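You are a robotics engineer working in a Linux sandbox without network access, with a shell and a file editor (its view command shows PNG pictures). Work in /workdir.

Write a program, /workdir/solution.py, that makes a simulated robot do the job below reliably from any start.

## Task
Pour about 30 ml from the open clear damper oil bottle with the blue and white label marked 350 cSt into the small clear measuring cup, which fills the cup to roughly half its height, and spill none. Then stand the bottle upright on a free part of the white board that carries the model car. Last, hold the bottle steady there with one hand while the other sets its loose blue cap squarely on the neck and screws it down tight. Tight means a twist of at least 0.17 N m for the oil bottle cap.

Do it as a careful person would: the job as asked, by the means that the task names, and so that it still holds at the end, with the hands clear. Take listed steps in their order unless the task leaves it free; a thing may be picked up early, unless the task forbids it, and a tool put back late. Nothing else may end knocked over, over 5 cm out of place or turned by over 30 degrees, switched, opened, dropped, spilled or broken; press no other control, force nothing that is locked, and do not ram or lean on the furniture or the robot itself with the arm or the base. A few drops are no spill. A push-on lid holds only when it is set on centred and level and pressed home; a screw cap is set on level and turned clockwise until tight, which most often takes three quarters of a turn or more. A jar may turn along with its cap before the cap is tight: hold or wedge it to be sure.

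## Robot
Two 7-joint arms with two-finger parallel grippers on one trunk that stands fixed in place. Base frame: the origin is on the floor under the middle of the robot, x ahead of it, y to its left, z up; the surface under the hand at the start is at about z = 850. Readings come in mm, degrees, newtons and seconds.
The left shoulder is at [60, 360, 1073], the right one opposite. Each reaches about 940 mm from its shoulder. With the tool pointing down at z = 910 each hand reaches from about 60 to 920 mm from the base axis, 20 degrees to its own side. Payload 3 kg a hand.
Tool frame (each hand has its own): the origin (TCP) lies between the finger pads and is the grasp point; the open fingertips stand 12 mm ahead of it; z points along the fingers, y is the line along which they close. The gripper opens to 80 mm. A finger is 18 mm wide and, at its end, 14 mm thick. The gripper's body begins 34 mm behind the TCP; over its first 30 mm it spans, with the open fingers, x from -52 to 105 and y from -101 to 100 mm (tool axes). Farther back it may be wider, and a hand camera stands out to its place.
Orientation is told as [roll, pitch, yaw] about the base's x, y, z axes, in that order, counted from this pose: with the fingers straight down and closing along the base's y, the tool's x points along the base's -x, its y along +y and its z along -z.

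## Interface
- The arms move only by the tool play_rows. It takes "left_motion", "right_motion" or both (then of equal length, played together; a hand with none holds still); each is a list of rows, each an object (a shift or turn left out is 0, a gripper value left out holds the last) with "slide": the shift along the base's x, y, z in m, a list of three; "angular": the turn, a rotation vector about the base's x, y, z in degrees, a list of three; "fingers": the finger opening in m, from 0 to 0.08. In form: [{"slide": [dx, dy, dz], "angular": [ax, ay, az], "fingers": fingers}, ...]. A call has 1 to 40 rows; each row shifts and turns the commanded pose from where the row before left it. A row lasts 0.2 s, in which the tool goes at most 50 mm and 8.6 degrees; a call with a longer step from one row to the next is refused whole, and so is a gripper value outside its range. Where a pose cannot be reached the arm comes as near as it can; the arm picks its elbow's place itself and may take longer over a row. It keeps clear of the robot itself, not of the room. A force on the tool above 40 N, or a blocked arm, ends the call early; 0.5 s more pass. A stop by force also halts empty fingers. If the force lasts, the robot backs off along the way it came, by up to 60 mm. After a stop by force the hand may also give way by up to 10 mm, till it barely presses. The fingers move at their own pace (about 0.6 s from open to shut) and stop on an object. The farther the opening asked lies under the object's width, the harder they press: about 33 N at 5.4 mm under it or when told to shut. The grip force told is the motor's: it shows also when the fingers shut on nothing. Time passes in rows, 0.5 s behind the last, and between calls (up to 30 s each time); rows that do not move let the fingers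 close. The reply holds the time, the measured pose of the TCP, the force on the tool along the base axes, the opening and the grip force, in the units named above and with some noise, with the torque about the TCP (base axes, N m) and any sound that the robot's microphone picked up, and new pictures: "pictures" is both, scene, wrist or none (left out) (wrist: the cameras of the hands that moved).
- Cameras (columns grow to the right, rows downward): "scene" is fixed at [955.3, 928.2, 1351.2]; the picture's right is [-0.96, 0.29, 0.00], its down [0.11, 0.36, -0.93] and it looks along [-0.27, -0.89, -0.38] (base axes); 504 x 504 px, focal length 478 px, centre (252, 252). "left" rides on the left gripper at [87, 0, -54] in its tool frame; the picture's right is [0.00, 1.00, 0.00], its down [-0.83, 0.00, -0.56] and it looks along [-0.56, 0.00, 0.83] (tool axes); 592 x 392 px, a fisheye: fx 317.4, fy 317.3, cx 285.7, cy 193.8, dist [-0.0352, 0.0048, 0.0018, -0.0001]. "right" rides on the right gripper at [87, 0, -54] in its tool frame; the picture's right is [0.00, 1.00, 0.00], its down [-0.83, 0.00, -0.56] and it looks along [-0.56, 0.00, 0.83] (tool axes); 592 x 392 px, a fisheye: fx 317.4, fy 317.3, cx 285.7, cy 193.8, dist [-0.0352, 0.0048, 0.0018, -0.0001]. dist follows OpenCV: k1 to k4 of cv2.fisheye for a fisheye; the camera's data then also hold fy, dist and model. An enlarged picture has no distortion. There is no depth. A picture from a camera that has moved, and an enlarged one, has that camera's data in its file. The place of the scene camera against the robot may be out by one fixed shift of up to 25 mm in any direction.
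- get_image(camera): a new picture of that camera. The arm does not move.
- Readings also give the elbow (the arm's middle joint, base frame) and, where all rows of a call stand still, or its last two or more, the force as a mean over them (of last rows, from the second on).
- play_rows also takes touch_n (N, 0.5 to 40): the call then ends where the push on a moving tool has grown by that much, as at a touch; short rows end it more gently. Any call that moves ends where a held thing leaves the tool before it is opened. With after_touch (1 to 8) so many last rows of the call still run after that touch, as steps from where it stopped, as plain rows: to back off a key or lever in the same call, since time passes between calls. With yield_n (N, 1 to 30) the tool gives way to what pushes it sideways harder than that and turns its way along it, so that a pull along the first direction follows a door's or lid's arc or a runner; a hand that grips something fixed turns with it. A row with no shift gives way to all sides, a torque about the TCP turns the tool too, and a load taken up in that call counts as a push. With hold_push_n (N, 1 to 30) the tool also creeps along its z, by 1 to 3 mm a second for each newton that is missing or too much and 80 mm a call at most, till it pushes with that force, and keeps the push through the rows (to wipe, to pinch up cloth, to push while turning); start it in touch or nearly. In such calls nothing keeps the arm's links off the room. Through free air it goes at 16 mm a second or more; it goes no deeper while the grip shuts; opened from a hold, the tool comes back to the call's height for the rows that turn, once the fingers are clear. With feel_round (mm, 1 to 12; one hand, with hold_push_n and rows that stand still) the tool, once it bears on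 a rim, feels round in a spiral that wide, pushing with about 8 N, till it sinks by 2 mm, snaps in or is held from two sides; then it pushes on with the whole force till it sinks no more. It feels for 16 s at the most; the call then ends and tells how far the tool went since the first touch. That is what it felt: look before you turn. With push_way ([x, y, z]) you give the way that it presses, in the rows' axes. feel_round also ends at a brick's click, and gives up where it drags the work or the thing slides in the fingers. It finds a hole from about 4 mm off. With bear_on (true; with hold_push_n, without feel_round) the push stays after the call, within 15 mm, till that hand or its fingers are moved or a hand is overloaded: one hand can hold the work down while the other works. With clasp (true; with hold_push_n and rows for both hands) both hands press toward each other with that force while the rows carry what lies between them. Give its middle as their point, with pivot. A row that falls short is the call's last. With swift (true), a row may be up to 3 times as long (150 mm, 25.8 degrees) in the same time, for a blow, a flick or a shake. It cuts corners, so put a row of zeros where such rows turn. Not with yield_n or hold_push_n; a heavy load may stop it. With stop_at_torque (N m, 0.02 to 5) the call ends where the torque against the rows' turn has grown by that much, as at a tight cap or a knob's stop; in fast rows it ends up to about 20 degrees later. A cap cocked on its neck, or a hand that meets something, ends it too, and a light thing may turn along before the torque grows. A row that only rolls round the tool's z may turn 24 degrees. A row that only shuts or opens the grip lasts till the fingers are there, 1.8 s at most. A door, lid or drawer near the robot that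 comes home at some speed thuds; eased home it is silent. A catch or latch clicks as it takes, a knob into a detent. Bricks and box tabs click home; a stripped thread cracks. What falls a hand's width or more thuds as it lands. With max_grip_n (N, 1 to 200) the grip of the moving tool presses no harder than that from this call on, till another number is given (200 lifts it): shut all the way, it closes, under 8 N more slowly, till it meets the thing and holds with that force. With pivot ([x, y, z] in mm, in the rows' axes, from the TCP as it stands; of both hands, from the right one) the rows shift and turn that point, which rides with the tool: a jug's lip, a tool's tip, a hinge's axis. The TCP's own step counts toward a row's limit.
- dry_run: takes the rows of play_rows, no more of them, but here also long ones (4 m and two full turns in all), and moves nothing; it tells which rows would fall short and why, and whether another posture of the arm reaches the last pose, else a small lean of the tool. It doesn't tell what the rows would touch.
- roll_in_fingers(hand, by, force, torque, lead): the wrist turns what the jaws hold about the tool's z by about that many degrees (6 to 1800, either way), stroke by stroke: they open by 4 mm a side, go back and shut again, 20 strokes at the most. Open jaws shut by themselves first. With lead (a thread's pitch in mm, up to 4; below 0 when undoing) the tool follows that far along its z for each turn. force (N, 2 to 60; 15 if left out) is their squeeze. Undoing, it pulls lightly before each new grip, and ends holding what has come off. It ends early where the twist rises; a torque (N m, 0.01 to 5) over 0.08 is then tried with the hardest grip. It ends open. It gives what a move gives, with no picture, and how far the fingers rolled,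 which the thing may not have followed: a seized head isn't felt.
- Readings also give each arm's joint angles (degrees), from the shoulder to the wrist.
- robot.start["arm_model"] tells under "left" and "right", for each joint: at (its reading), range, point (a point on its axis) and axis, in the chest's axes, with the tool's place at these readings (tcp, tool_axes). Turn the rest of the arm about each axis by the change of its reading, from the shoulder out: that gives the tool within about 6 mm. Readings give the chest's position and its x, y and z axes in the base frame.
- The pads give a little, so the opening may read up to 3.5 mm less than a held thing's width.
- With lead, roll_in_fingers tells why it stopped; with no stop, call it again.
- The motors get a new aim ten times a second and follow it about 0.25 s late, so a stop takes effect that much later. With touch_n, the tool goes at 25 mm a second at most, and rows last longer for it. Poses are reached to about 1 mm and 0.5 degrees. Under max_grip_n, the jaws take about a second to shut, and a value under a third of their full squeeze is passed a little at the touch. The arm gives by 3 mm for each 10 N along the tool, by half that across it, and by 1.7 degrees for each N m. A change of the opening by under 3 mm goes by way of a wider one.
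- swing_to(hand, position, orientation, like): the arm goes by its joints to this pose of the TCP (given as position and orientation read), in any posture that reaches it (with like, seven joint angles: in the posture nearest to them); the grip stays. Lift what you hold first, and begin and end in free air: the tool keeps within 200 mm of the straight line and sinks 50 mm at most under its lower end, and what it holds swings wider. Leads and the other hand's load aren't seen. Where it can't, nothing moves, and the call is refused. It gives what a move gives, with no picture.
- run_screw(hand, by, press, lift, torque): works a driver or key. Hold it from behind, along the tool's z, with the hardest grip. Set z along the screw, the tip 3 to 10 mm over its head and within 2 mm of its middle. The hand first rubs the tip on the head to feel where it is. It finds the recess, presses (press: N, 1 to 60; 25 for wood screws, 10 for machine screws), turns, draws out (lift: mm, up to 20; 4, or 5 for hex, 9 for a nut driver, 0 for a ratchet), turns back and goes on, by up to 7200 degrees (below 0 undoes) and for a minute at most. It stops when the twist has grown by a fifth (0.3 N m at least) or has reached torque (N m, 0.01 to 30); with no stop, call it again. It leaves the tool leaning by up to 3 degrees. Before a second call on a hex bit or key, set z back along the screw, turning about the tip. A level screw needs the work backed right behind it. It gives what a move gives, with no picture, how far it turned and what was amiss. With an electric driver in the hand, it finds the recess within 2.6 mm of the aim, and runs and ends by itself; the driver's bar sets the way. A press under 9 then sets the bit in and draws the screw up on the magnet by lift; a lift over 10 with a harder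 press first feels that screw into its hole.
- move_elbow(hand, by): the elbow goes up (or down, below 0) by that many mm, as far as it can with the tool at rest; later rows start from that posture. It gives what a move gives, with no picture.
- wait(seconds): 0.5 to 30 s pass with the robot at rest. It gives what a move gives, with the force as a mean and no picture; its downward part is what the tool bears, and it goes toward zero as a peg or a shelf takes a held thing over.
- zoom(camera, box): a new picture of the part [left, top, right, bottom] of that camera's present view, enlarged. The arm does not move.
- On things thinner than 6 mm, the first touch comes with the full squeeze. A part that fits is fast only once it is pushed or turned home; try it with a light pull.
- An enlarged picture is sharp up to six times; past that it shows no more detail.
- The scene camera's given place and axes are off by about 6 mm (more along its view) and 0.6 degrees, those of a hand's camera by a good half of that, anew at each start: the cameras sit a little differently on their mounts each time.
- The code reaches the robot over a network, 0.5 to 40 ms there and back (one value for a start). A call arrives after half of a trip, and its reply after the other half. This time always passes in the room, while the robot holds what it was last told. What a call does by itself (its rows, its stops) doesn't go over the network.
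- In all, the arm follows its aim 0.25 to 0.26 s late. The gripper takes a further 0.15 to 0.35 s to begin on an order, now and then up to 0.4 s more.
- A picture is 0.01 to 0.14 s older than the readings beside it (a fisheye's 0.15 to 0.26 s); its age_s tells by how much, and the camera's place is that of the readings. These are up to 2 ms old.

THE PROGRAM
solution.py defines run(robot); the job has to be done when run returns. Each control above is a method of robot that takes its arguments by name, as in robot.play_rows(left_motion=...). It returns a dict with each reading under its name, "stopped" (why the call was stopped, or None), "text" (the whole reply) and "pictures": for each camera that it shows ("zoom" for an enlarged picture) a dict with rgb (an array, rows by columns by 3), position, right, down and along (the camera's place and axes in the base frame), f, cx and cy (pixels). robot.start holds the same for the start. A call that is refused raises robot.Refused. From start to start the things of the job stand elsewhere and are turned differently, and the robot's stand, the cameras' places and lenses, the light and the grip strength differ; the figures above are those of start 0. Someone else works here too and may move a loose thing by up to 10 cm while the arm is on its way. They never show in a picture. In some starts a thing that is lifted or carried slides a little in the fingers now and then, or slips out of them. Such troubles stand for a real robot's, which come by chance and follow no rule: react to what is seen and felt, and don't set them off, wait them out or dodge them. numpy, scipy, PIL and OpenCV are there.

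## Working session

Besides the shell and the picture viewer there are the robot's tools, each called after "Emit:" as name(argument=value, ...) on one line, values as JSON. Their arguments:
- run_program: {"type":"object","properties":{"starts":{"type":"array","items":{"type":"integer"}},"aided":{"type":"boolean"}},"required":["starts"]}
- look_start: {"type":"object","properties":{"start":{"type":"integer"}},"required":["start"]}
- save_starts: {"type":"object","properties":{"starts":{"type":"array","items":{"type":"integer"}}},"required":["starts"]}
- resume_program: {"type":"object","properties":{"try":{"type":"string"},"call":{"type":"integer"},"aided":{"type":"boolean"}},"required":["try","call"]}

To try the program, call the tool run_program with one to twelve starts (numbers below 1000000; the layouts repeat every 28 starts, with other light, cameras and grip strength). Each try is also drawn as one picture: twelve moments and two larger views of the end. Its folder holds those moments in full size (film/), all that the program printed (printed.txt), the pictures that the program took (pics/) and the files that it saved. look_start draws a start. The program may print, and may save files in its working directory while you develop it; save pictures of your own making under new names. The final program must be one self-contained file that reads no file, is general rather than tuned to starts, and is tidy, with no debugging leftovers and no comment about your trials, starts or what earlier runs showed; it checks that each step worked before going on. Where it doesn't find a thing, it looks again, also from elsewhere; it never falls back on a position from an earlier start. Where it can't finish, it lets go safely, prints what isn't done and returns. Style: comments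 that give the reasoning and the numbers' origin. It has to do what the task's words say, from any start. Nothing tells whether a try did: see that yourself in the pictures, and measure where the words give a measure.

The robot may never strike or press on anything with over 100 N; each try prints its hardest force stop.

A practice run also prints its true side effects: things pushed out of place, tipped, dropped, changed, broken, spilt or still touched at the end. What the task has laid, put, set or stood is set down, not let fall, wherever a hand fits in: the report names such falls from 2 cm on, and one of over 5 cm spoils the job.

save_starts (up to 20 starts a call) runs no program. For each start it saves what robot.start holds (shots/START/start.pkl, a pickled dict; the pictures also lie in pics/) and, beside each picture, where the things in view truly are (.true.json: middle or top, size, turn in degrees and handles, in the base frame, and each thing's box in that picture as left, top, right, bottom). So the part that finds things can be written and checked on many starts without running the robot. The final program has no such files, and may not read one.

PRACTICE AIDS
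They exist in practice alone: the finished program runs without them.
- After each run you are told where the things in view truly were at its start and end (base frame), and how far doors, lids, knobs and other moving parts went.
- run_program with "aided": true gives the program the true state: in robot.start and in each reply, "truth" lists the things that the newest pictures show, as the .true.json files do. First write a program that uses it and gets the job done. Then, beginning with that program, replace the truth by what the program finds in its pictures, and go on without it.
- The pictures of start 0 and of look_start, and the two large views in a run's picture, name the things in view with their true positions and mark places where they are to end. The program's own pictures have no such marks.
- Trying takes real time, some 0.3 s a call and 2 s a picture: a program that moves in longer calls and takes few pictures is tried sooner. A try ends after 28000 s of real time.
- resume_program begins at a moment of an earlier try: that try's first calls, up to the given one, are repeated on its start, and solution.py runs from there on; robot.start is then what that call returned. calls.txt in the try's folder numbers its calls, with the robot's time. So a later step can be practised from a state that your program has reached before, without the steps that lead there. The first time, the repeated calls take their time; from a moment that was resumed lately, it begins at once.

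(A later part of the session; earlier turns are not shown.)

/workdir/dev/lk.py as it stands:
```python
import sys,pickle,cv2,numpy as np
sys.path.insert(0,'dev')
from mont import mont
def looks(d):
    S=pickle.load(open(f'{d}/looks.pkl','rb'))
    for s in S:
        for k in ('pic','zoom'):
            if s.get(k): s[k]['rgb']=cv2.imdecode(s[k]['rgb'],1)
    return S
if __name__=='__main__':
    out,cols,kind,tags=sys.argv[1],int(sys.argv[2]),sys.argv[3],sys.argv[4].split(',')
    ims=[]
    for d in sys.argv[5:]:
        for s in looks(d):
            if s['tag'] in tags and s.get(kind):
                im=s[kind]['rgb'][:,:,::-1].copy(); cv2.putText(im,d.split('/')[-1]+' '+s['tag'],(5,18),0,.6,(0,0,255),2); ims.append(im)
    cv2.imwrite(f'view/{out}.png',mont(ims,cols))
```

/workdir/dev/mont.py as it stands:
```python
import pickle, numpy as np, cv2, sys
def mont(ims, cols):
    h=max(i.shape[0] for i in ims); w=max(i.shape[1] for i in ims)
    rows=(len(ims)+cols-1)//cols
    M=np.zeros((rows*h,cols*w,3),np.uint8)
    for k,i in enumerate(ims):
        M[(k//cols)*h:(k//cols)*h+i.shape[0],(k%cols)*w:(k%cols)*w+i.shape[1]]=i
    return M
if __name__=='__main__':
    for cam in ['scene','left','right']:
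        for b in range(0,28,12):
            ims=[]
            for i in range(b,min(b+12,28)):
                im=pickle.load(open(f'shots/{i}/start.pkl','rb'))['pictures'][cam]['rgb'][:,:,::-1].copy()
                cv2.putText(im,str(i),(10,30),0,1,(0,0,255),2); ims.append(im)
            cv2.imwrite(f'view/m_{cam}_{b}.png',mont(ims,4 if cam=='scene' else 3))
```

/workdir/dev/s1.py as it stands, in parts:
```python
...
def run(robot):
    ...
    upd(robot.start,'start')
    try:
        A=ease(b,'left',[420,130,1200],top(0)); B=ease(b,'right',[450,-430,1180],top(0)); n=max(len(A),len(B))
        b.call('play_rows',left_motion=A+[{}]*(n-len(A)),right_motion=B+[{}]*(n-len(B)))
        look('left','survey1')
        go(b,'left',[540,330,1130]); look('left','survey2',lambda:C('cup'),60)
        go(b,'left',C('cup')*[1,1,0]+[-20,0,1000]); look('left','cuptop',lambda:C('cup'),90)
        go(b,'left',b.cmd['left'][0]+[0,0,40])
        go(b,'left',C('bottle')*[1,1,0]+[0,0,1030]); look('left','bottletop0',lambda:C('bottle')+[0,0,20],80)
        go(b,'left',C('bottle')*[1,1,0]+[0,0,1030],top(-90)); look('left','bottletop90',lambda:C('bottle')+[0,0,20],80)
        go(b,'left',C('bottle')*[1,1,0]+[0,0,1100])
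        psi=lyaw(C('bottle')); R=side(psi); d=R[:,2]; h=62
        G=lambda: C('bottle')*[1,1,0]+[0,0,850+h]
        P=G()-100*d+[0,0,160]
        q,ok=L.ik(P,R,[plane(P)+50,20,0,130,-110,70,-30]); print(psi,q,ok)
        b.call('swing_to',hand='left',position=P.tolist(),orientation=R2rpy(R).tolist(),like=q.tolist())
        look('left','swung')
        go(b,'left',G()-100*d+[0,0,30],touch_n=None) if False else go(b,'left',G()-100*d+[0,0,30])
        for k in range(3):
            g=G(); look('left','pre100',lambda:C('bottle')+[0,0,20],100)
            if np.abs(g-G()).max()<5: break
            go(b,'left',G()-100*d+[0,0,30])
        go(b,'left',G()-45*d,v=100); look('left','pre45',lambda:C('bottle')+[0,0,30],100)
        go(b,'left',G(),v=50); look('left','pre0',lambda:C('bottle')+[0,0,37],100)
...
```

View /workdir/view/a.png

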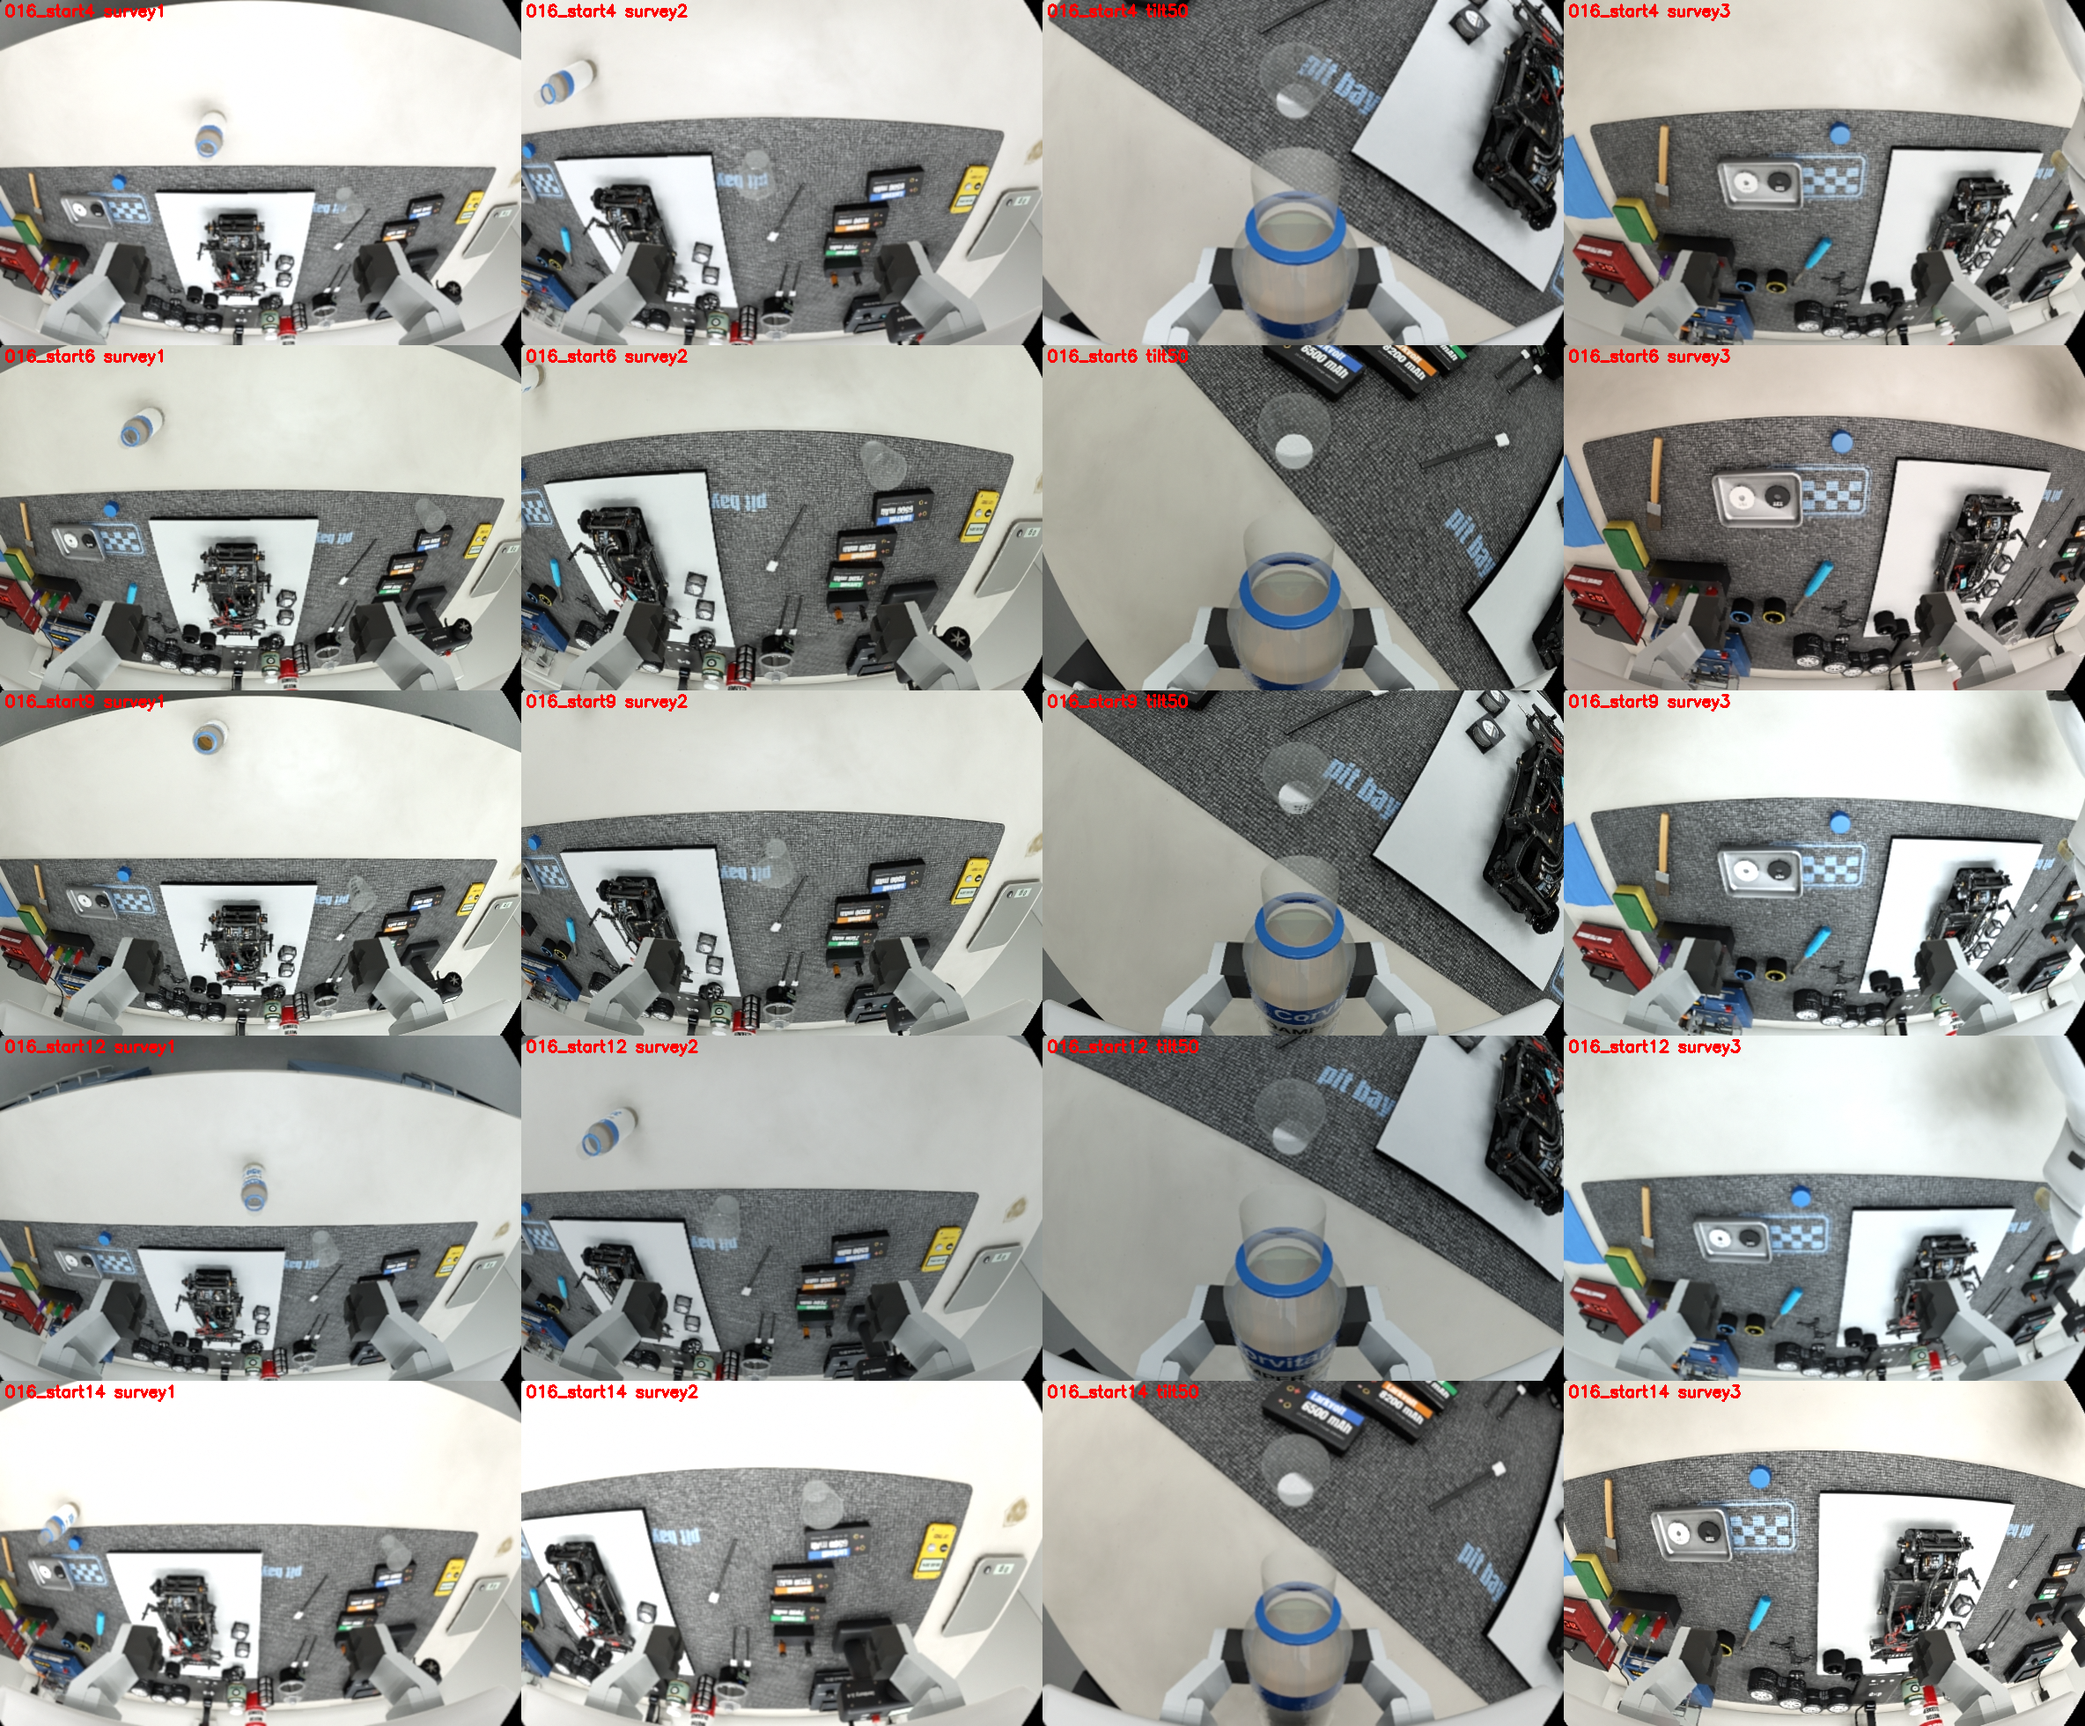

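View /workdir/view/b.png

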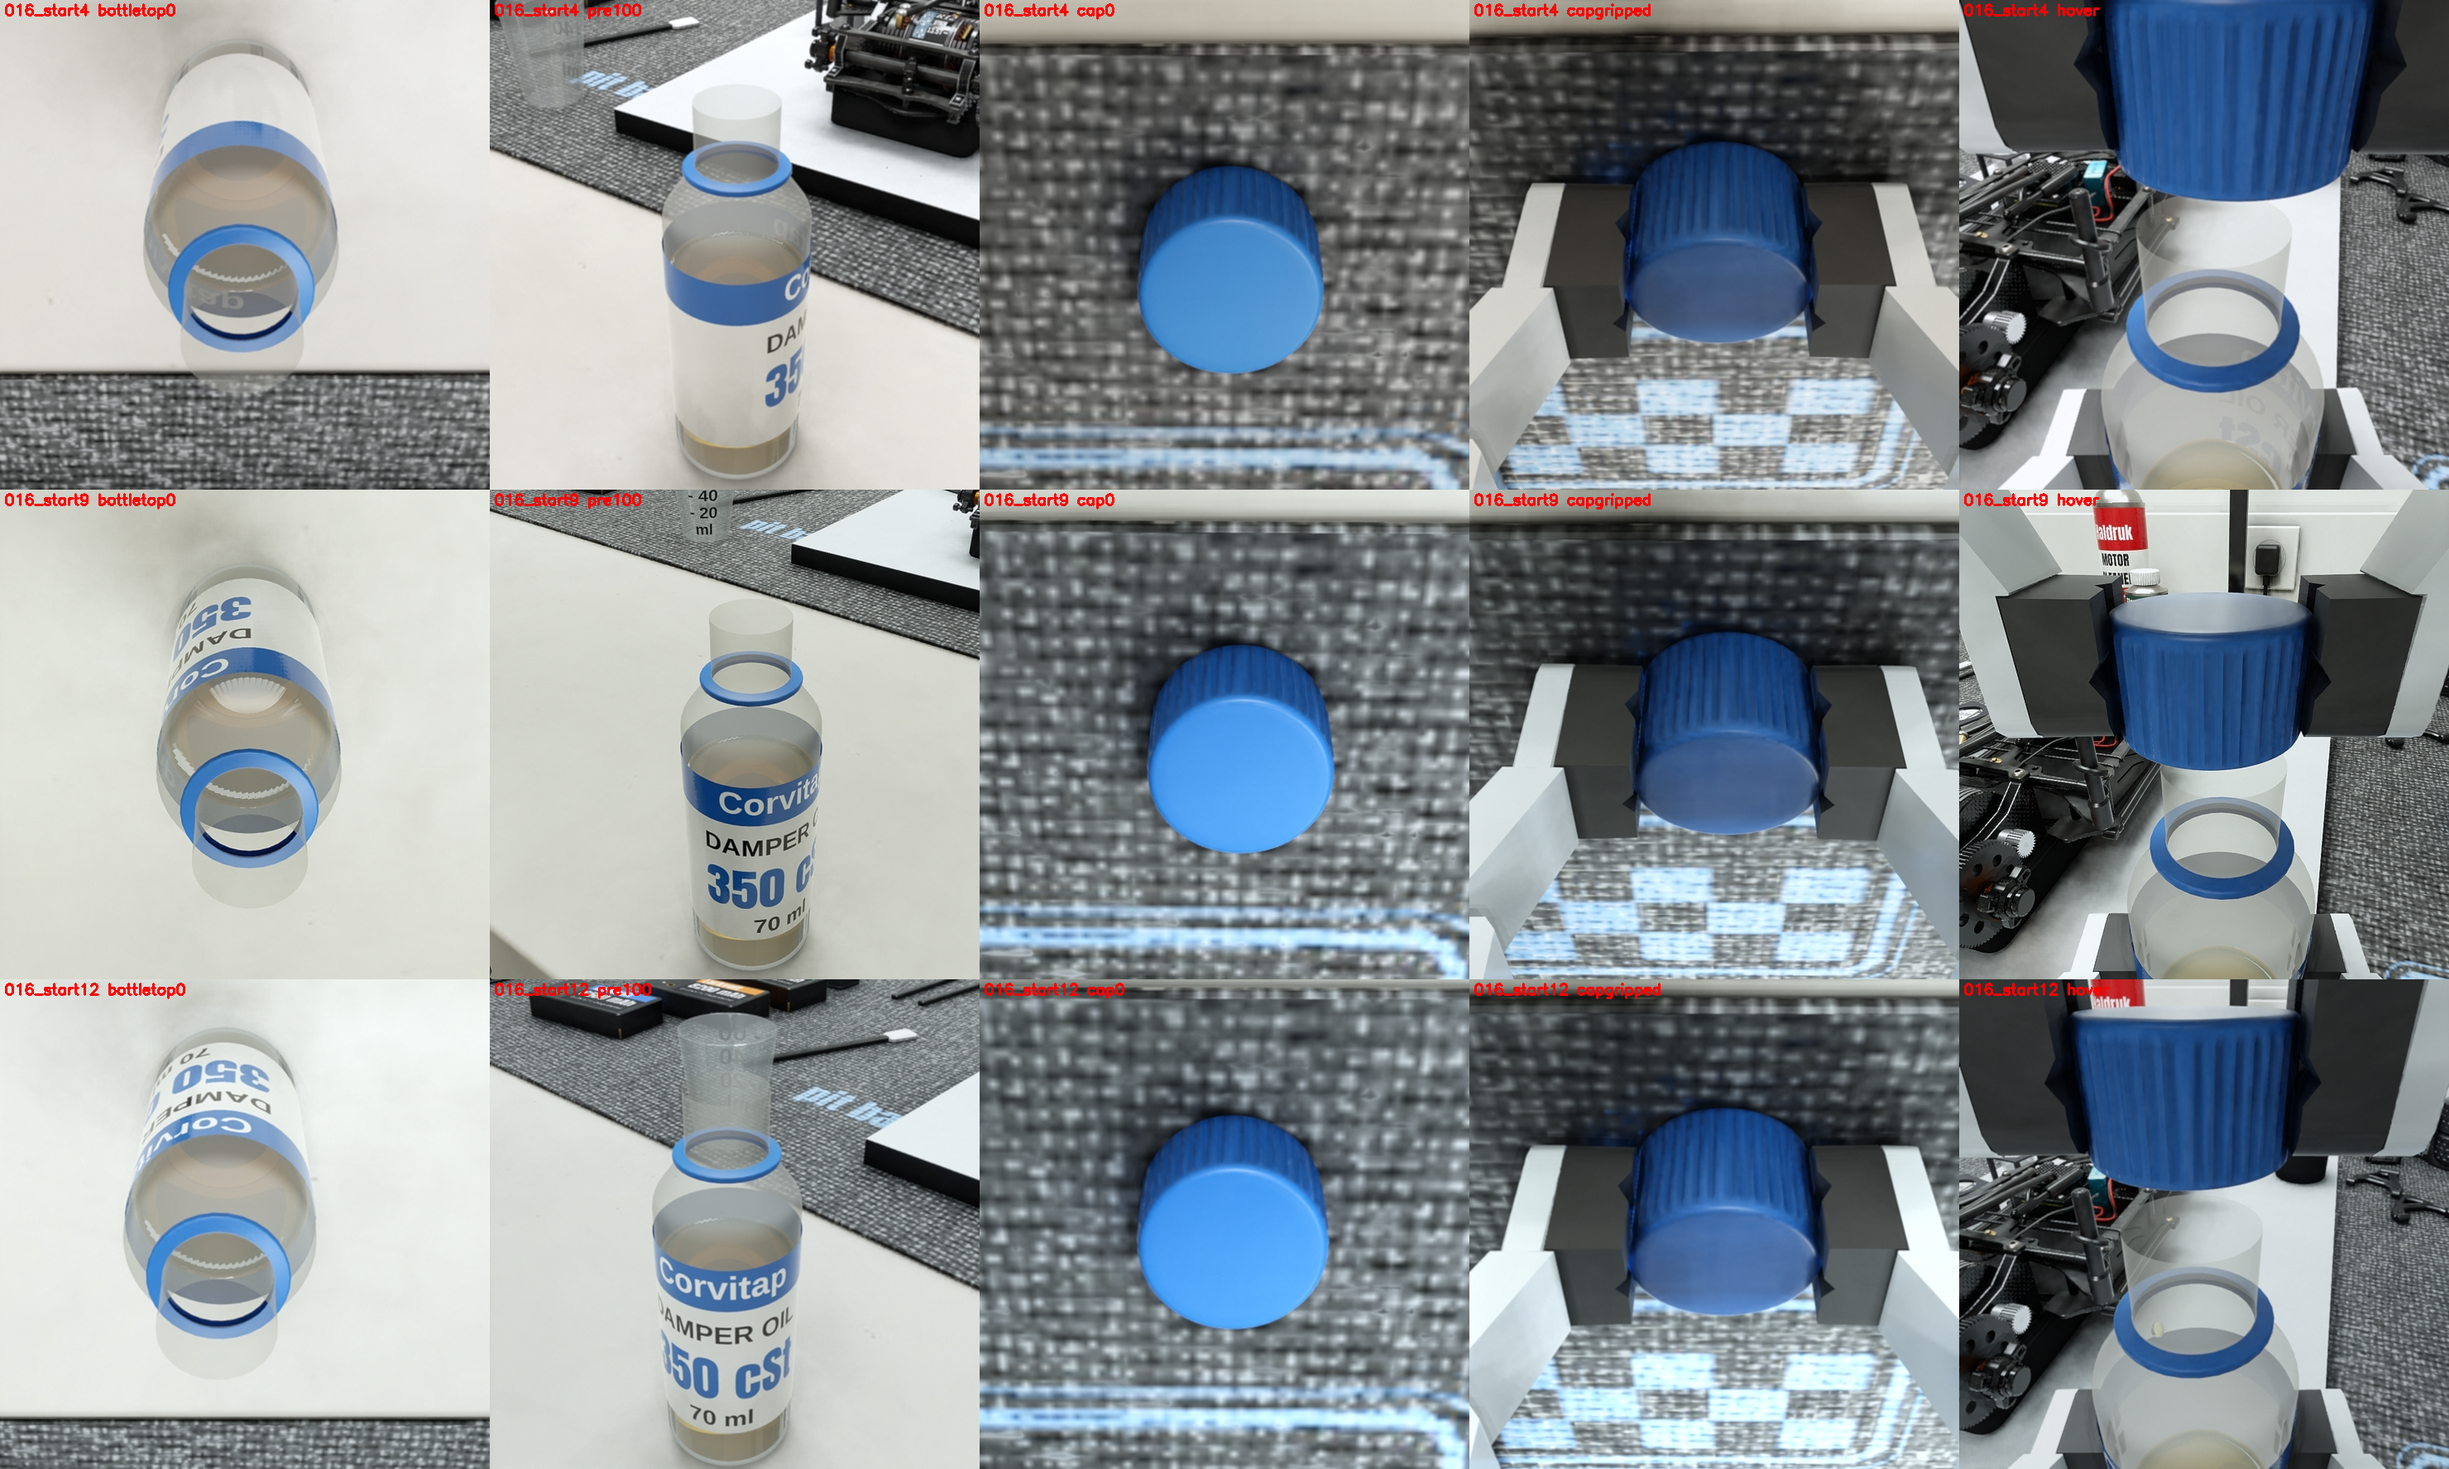

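```bash
mkdir -p /workdir/src; cd /workdir; cat > dev/v2.py <<'EOF'
import sys,glob,pickle; sys.path.insert(0,'dev')
import numpy as np, cv2
from functools import cached_property
from scipy.ndimage import gaussian_filter1d, map_coordinates
from scipy.spatial.transform import Rotation
from scipy.optimize import least_squares
from lk import looks
from mont import mont
UP=np.array([0,0,1.])
def unit(v): return v/np.linalg.norm(v)
class Picture:
    def __init__(self, data, shift=0.0):
        self.data=data; self.rgb=data['rgb'].astype(np.float32)
        self.eye=np.array(data['position'])+shift
        self.axes=np.array([data['right'],data['down'],data['along']])
    def project(self, points):
        x,y,z=np.moveaxis((points-self.eye)@self.axes.T,-1,0); d=self.data
        if d.get('model')=='fisheye':
            r=np.hypot(x,y)+1e-9; t=np.arctan2(r,z)
            scale=t*np.polyval([*d['dist'][::-1],1],t*t)/r
        else: scale=1/np.maximum(z,1e-3)
        return np.stack([d['cx']+d['f']*x*scale,d['cy']+d.get('fy',d['f'])*y*scale],-1)
    def scale(self,p): return self.data['f']/np.linalg.norm(p-self.eye)
    @cached_property
    def grey(self): return self.rgb.mean(2)/np.percentile(self.rgb.mean(2),97)
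    @cached_property
    def blue(self): return (self.rgb[...,2]-self.rgb[...,0])/255
def sample(layer,px):
    return map_coordinates(layer,[px[...,1],px[...,0]],order=1,cval=np.nan)
def outline(pic,shape,foot,axis,n):
    a=unit(np.cross(axis,foot-pic.eye+1e-3)); b=np.cross(axis,a)
    t=np.linspace(0,2*np.pi,180,endpoint=False)[:,None]
    pts=np.concatenate([z*axis+r*(np.cos(t)*a+np.sin(t)*b) for z,r in shape])
    px=pic.project(foot+pts)
    k=cv2.convexHull(px.astype(np.float32),returnPoints=False)[:,0]; k=np.r_[k,k[0]]
    seg=np.diff(px[k],axis=0); L=np.linalg.norm(seg,axis=1); s=np.r_[0,np.cumsum(L)]
    u=(np.arange(n)+.5)*s[-1]/n; i=np.searchsorted(s,u)-1; w=((u-s[i])/L[i])[:,None]
    return pts[k[i]]*(1-w)+pts[k[i+1]]*w, np.c_[seg[i,1],-seg[i,0]]/L[i,None]
def edges(layer,px,normals,reach,along,sign=1):
    o=np.arange(-reach-4,reach+4.01,.5); tg=np.c_[-normals[:,1],normals[:,0]]
    q=px[:,None,None]+normals[:,None,None]*o[:,None,None]+tg[:,None,None]*np.linspace(-along,along,9)[:,None]
    g=-gaussian_filter1d(sample(layer,q).mean(2),2.5,axis=1,order=1)*6.3
    g=np.nan_to_num(g*sign)
    k=(g*np.exp(-.5*(o/reach)**2)*(np.abs(o)<=reach)).argmax(1).clip(1,len(o)-2); i=np.arange(len(px))
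    a,b,c=g[i,k-1],g[i,k],g[i,k+1]
    return o[k]+np.clip(.25*(a-c)/np.minimum(a-2*b+c,-1e-9),-.5,.5),b
def rv(v): return Rotation.from_rotvec(np.radians(v)).as_matrix()
def runs(): return sorted(glob.glob('runs/013_*')+glob.glob('runs/016_*'),key=lambda s:int(s.split('start')[1]))
def foot(s,k):
    t=s['truth'][k]; return np.array([*t['centre'][:2],t['foot_top_z'][0]])
def draw(pic,shape,f,axis=UP,im=None,col=(0,0,255),n=60):
    if im is None: im=pic.data['rgb'][:,:,::-1].copy()
    for u in pic.project(f+outline(pic,shape,f,axis,n)[0]): cv2.circle(im,(int(round(u[0])),int(round(u[1]))),1,col,-1)
    return im
EOF
cat > dev/cal2.py <<'EOF'
from v2 import *
np.set_printoptions(precision=2,suppress=True,linewidth=200)
def local(pic,layer,shape,f,span=9):
    g=np.arange(-span,span+.1,.7); sh=np.stack(np.meshgrid(g,g,[0]),-1).reshape(-1,3)
    P,N=outline(pic,shape,f,UP,40); gp=1.1*pic.scale(f+shape[0][0]*UP); B=cv2.GaussianBlur(layer,(0,0),gp/2)
    px=pic.project(f+sh[:,None]+P); sc=np.nan_to_num(np.clip((sample(B,px-gp*N)-sample(B,px+gp*N))/.15,-1,1)).mean(1)
    return f+sh[sc.argmax()]
def obs(pic,layer,shape,f,cup=False):
    f=local(pic,layer,shape,f); sc=pic.scale(f+shape[0][0]*UP)
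    for W in (1.5,1,.6,.4,.4):
        P,N=outline(pic,shape,f,UP,80); px=pic.project(f+P); e,st=edges(layer,px,N,max(W*sc,2.5),sc*(2 if cup else .5)); E=px+e[:,None]*N; ok=st>.02
        r=least_squares(lambda x:np.sum((pic.project(x+P)-E)*N,1)[ok],f,loss='cauchy',f_scale=W*sc/4); f=r.x
    return f,E[ok],N[ok],np.median(np.abs(r.fun))
def support(pic,shape,f,N):
    t=np.linspace(0,2*np.pi,240,endpoint=False)
    px=pic.project(f+np.concatenate([np.c_[r*np.cos(t),r*np.sin(t),z+0*t] for z,r in shape]))
    return (px@N.T).max(0)
RING=lambda s:[(s[0],s[1]),(s[0]+s[2],s[1])]; CUP=lambda s:[(0,s[3]),(s[5],s[4])]
s0=np.array([92,12.8,1.2,16.5,24,58]); out=[]
for d in runs():
    V=[]
    for s in looks(d):
        if s['tag'] in('bottletop0','bottletop90','pre100','pre45','pre0'): k='bottle'
        elif s['tag'] in('survey2','cuptop','tilt50'): k='cup'
        else: continue
        pic=Picture(s['zoom']); f,E,N,m=obs(pic,pic.blue if k=='bottle' else pic.grey,(RING if k=='bottle' else CUP)(s0),foot(s,k),k=='cup')
        V.append((s,k,E,N,pic)); 
        if d==runs()[3]: print(s['tag'],s['pose'][1].T@(f-foot(s,k)),m,len(E))
    def res(x):
        o=[x[:3]/4*3,x[3:6]/.4*3,x[6:10]/.3*3]
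        for s,k,E,N,pic in V:
            R=s['pose'][1]; pic.eye=np.array(pic.data['position'])+R@x[:3]; pic.axes=np.array([pic.data[a] for a in('right','down','along')])@rv(R@x[3:6]).T
            f=foot(s,k)+np.r_[x[6:8] if k=='bottle' else x[8:10],0]
            r=support(pic,(RING if k=='bottle' else CUP)(x[10:]),f,N)-np.sum(E*N,1); o.append(np.sign(r)*np.sqrt(np.log1p(r*r)))
        return np.concatenate(o)
    x=np.r_[np.zeros(10),s0]
    x=least_squares(lambda x:(lambda r:np.r_[r[:10],np.sign(r[10:])*np.sqrt(np.expm1(r[10:]**2))])(res(x)),x,loss='soft_l1').x
    r=least_squares(res,x); x=r.x; out.append(x); print(d[-7:],x[:6],x[10:],np.median(np.abs(r.fun)).round(2))
print(np.median(out,0)); print(np.std(out,0))
EOF
cd /workdir; time python dev/cal2.py
```

```text
_start1 [-3.39 -1.81  4.77 -0.34 -0.06  0.03] [94.42 12.69  1.11 16.53 23.92 58.51] 0.53
_start2 [ 0.49 -2.51 -4.16  0.12  0.23  0.05] [93.51 12.89  1.27 16.57 24.   59.32] 0.62
_start3 [-3.85  3.66  0.32  0.4   0.07  0.17] [93.58 12.86  1.3  15.77 23.75 60.93] 0.63
survey2 [ 1.37 -1.64  0.59] 0.5373117280352961 75
cuptop [ 5.66 -1.2  -4.58] 0.2894273635247451 78
bottletop0 [ 4.96 -0.79 -4.77] 0.19079291759174097 80
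bottletop90 [ 4.29 -0.1  -5.07] 0.1862875168623181 80
pre100 [ 7.03  0.17 -3.88] 0.16449001118982565 80
pre45 [-4.58  0.34 14.1 ] 0.4917504203594389 64
pre0 [-1.9   1.69  2.93] 1.200039435480663 57
tilt50 [ 4.86  0.57 -0.41] 0.9968894659578469 77
_start4 [-4.45 -0.54  2.82 -0.13 -0.11 -0.23] [95.05 12.85 -1.17 16.36 23.93 59.07] 0.5
_start5 [-1.88  1.61  2.45  0.38  0.52 -0.13] [93.59 12.66  1.35 16.12 23.74 59.93] 0.51
_start6 [-1.42  1.    6.81 -0.08  0.17 -0.17] [94.08 12.8   1.24 16.27 23.86 59.78] 0.52
_start7 [-1.77 -0.41 -0.28  0.21  0.4  -0.18] [93.99 12.76  1.26 16.57 23.96 58.94] 0.51
_start8 [-0.43  4.07  0.51  0.06  0.21 -0.1 ] [93.99 12.71  1.18 16.23 24.2  56.56] 0.56
_start9 [ 2.25 -1.38 -0.7   0.34  0.1  -0.14] [93.76 12.48  1.5  16.05 23.58 59.58] 0.68
start10 [ 2.76 -1.65  0.47 -0.12  0.62  0.31] [93.71 12.63  1.33 15.94 24.05 57.99] 0.66
start11 [ 0.79 -0.03 -3.32  0.4   0.02 -0.1 ] [93.81 12.81  1.16 16.48 23.69 59.3 ] 0.64
start12 [-2.66  4.11  1.9   0.17 -0.04  0.23] [93.64 12.83  1.13 16.41 23.91 58.67] 0.57
start13 [-2.92  1.79  0.41 -0.21  0.48  0.07] [93.95 12.44  1.41 16.19 23.69 58.6 ] 0.54
start14 [ 4.74 -0.97 -7.02  0.4   0.39 -0.33] [93.76 12.9   1.55 16.49 24.03 60.33] 0.63
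start15 [ 2.23  0.63  1.53 -0.09 -0.18  0.1 ] [93.54 12.99  1.34 16.88 24.23 58.93] 0.59
start18 [ 0.38  1.03 -2.11  0.14  0.13  0.09] [93.07 12.98  1.39 16.79 23.9  58.4 ] 0.85
[-0.92  0.3   0.44  0.13  0.15 -0.03 -0.04 -0.37  0.13 -0.03 93.76 12.81  1.29 16.38 23.91 59.  ]
[2.58 2.03 3.27 0.24 0.23 0.17 0.61 0.51 0.25 0.5  0.42 0.15 0.61 0.29 0.17 0.98]
real	0m19.201s
user	0m31.432s
sys	0m0.195s
```

```bash
cd /workdir; python dev/lk.py a 5 zoom tilt76,pour85,pour88.5,poured,cuptop runs/016_start{4,6,12}
```

```text
(no output)
```

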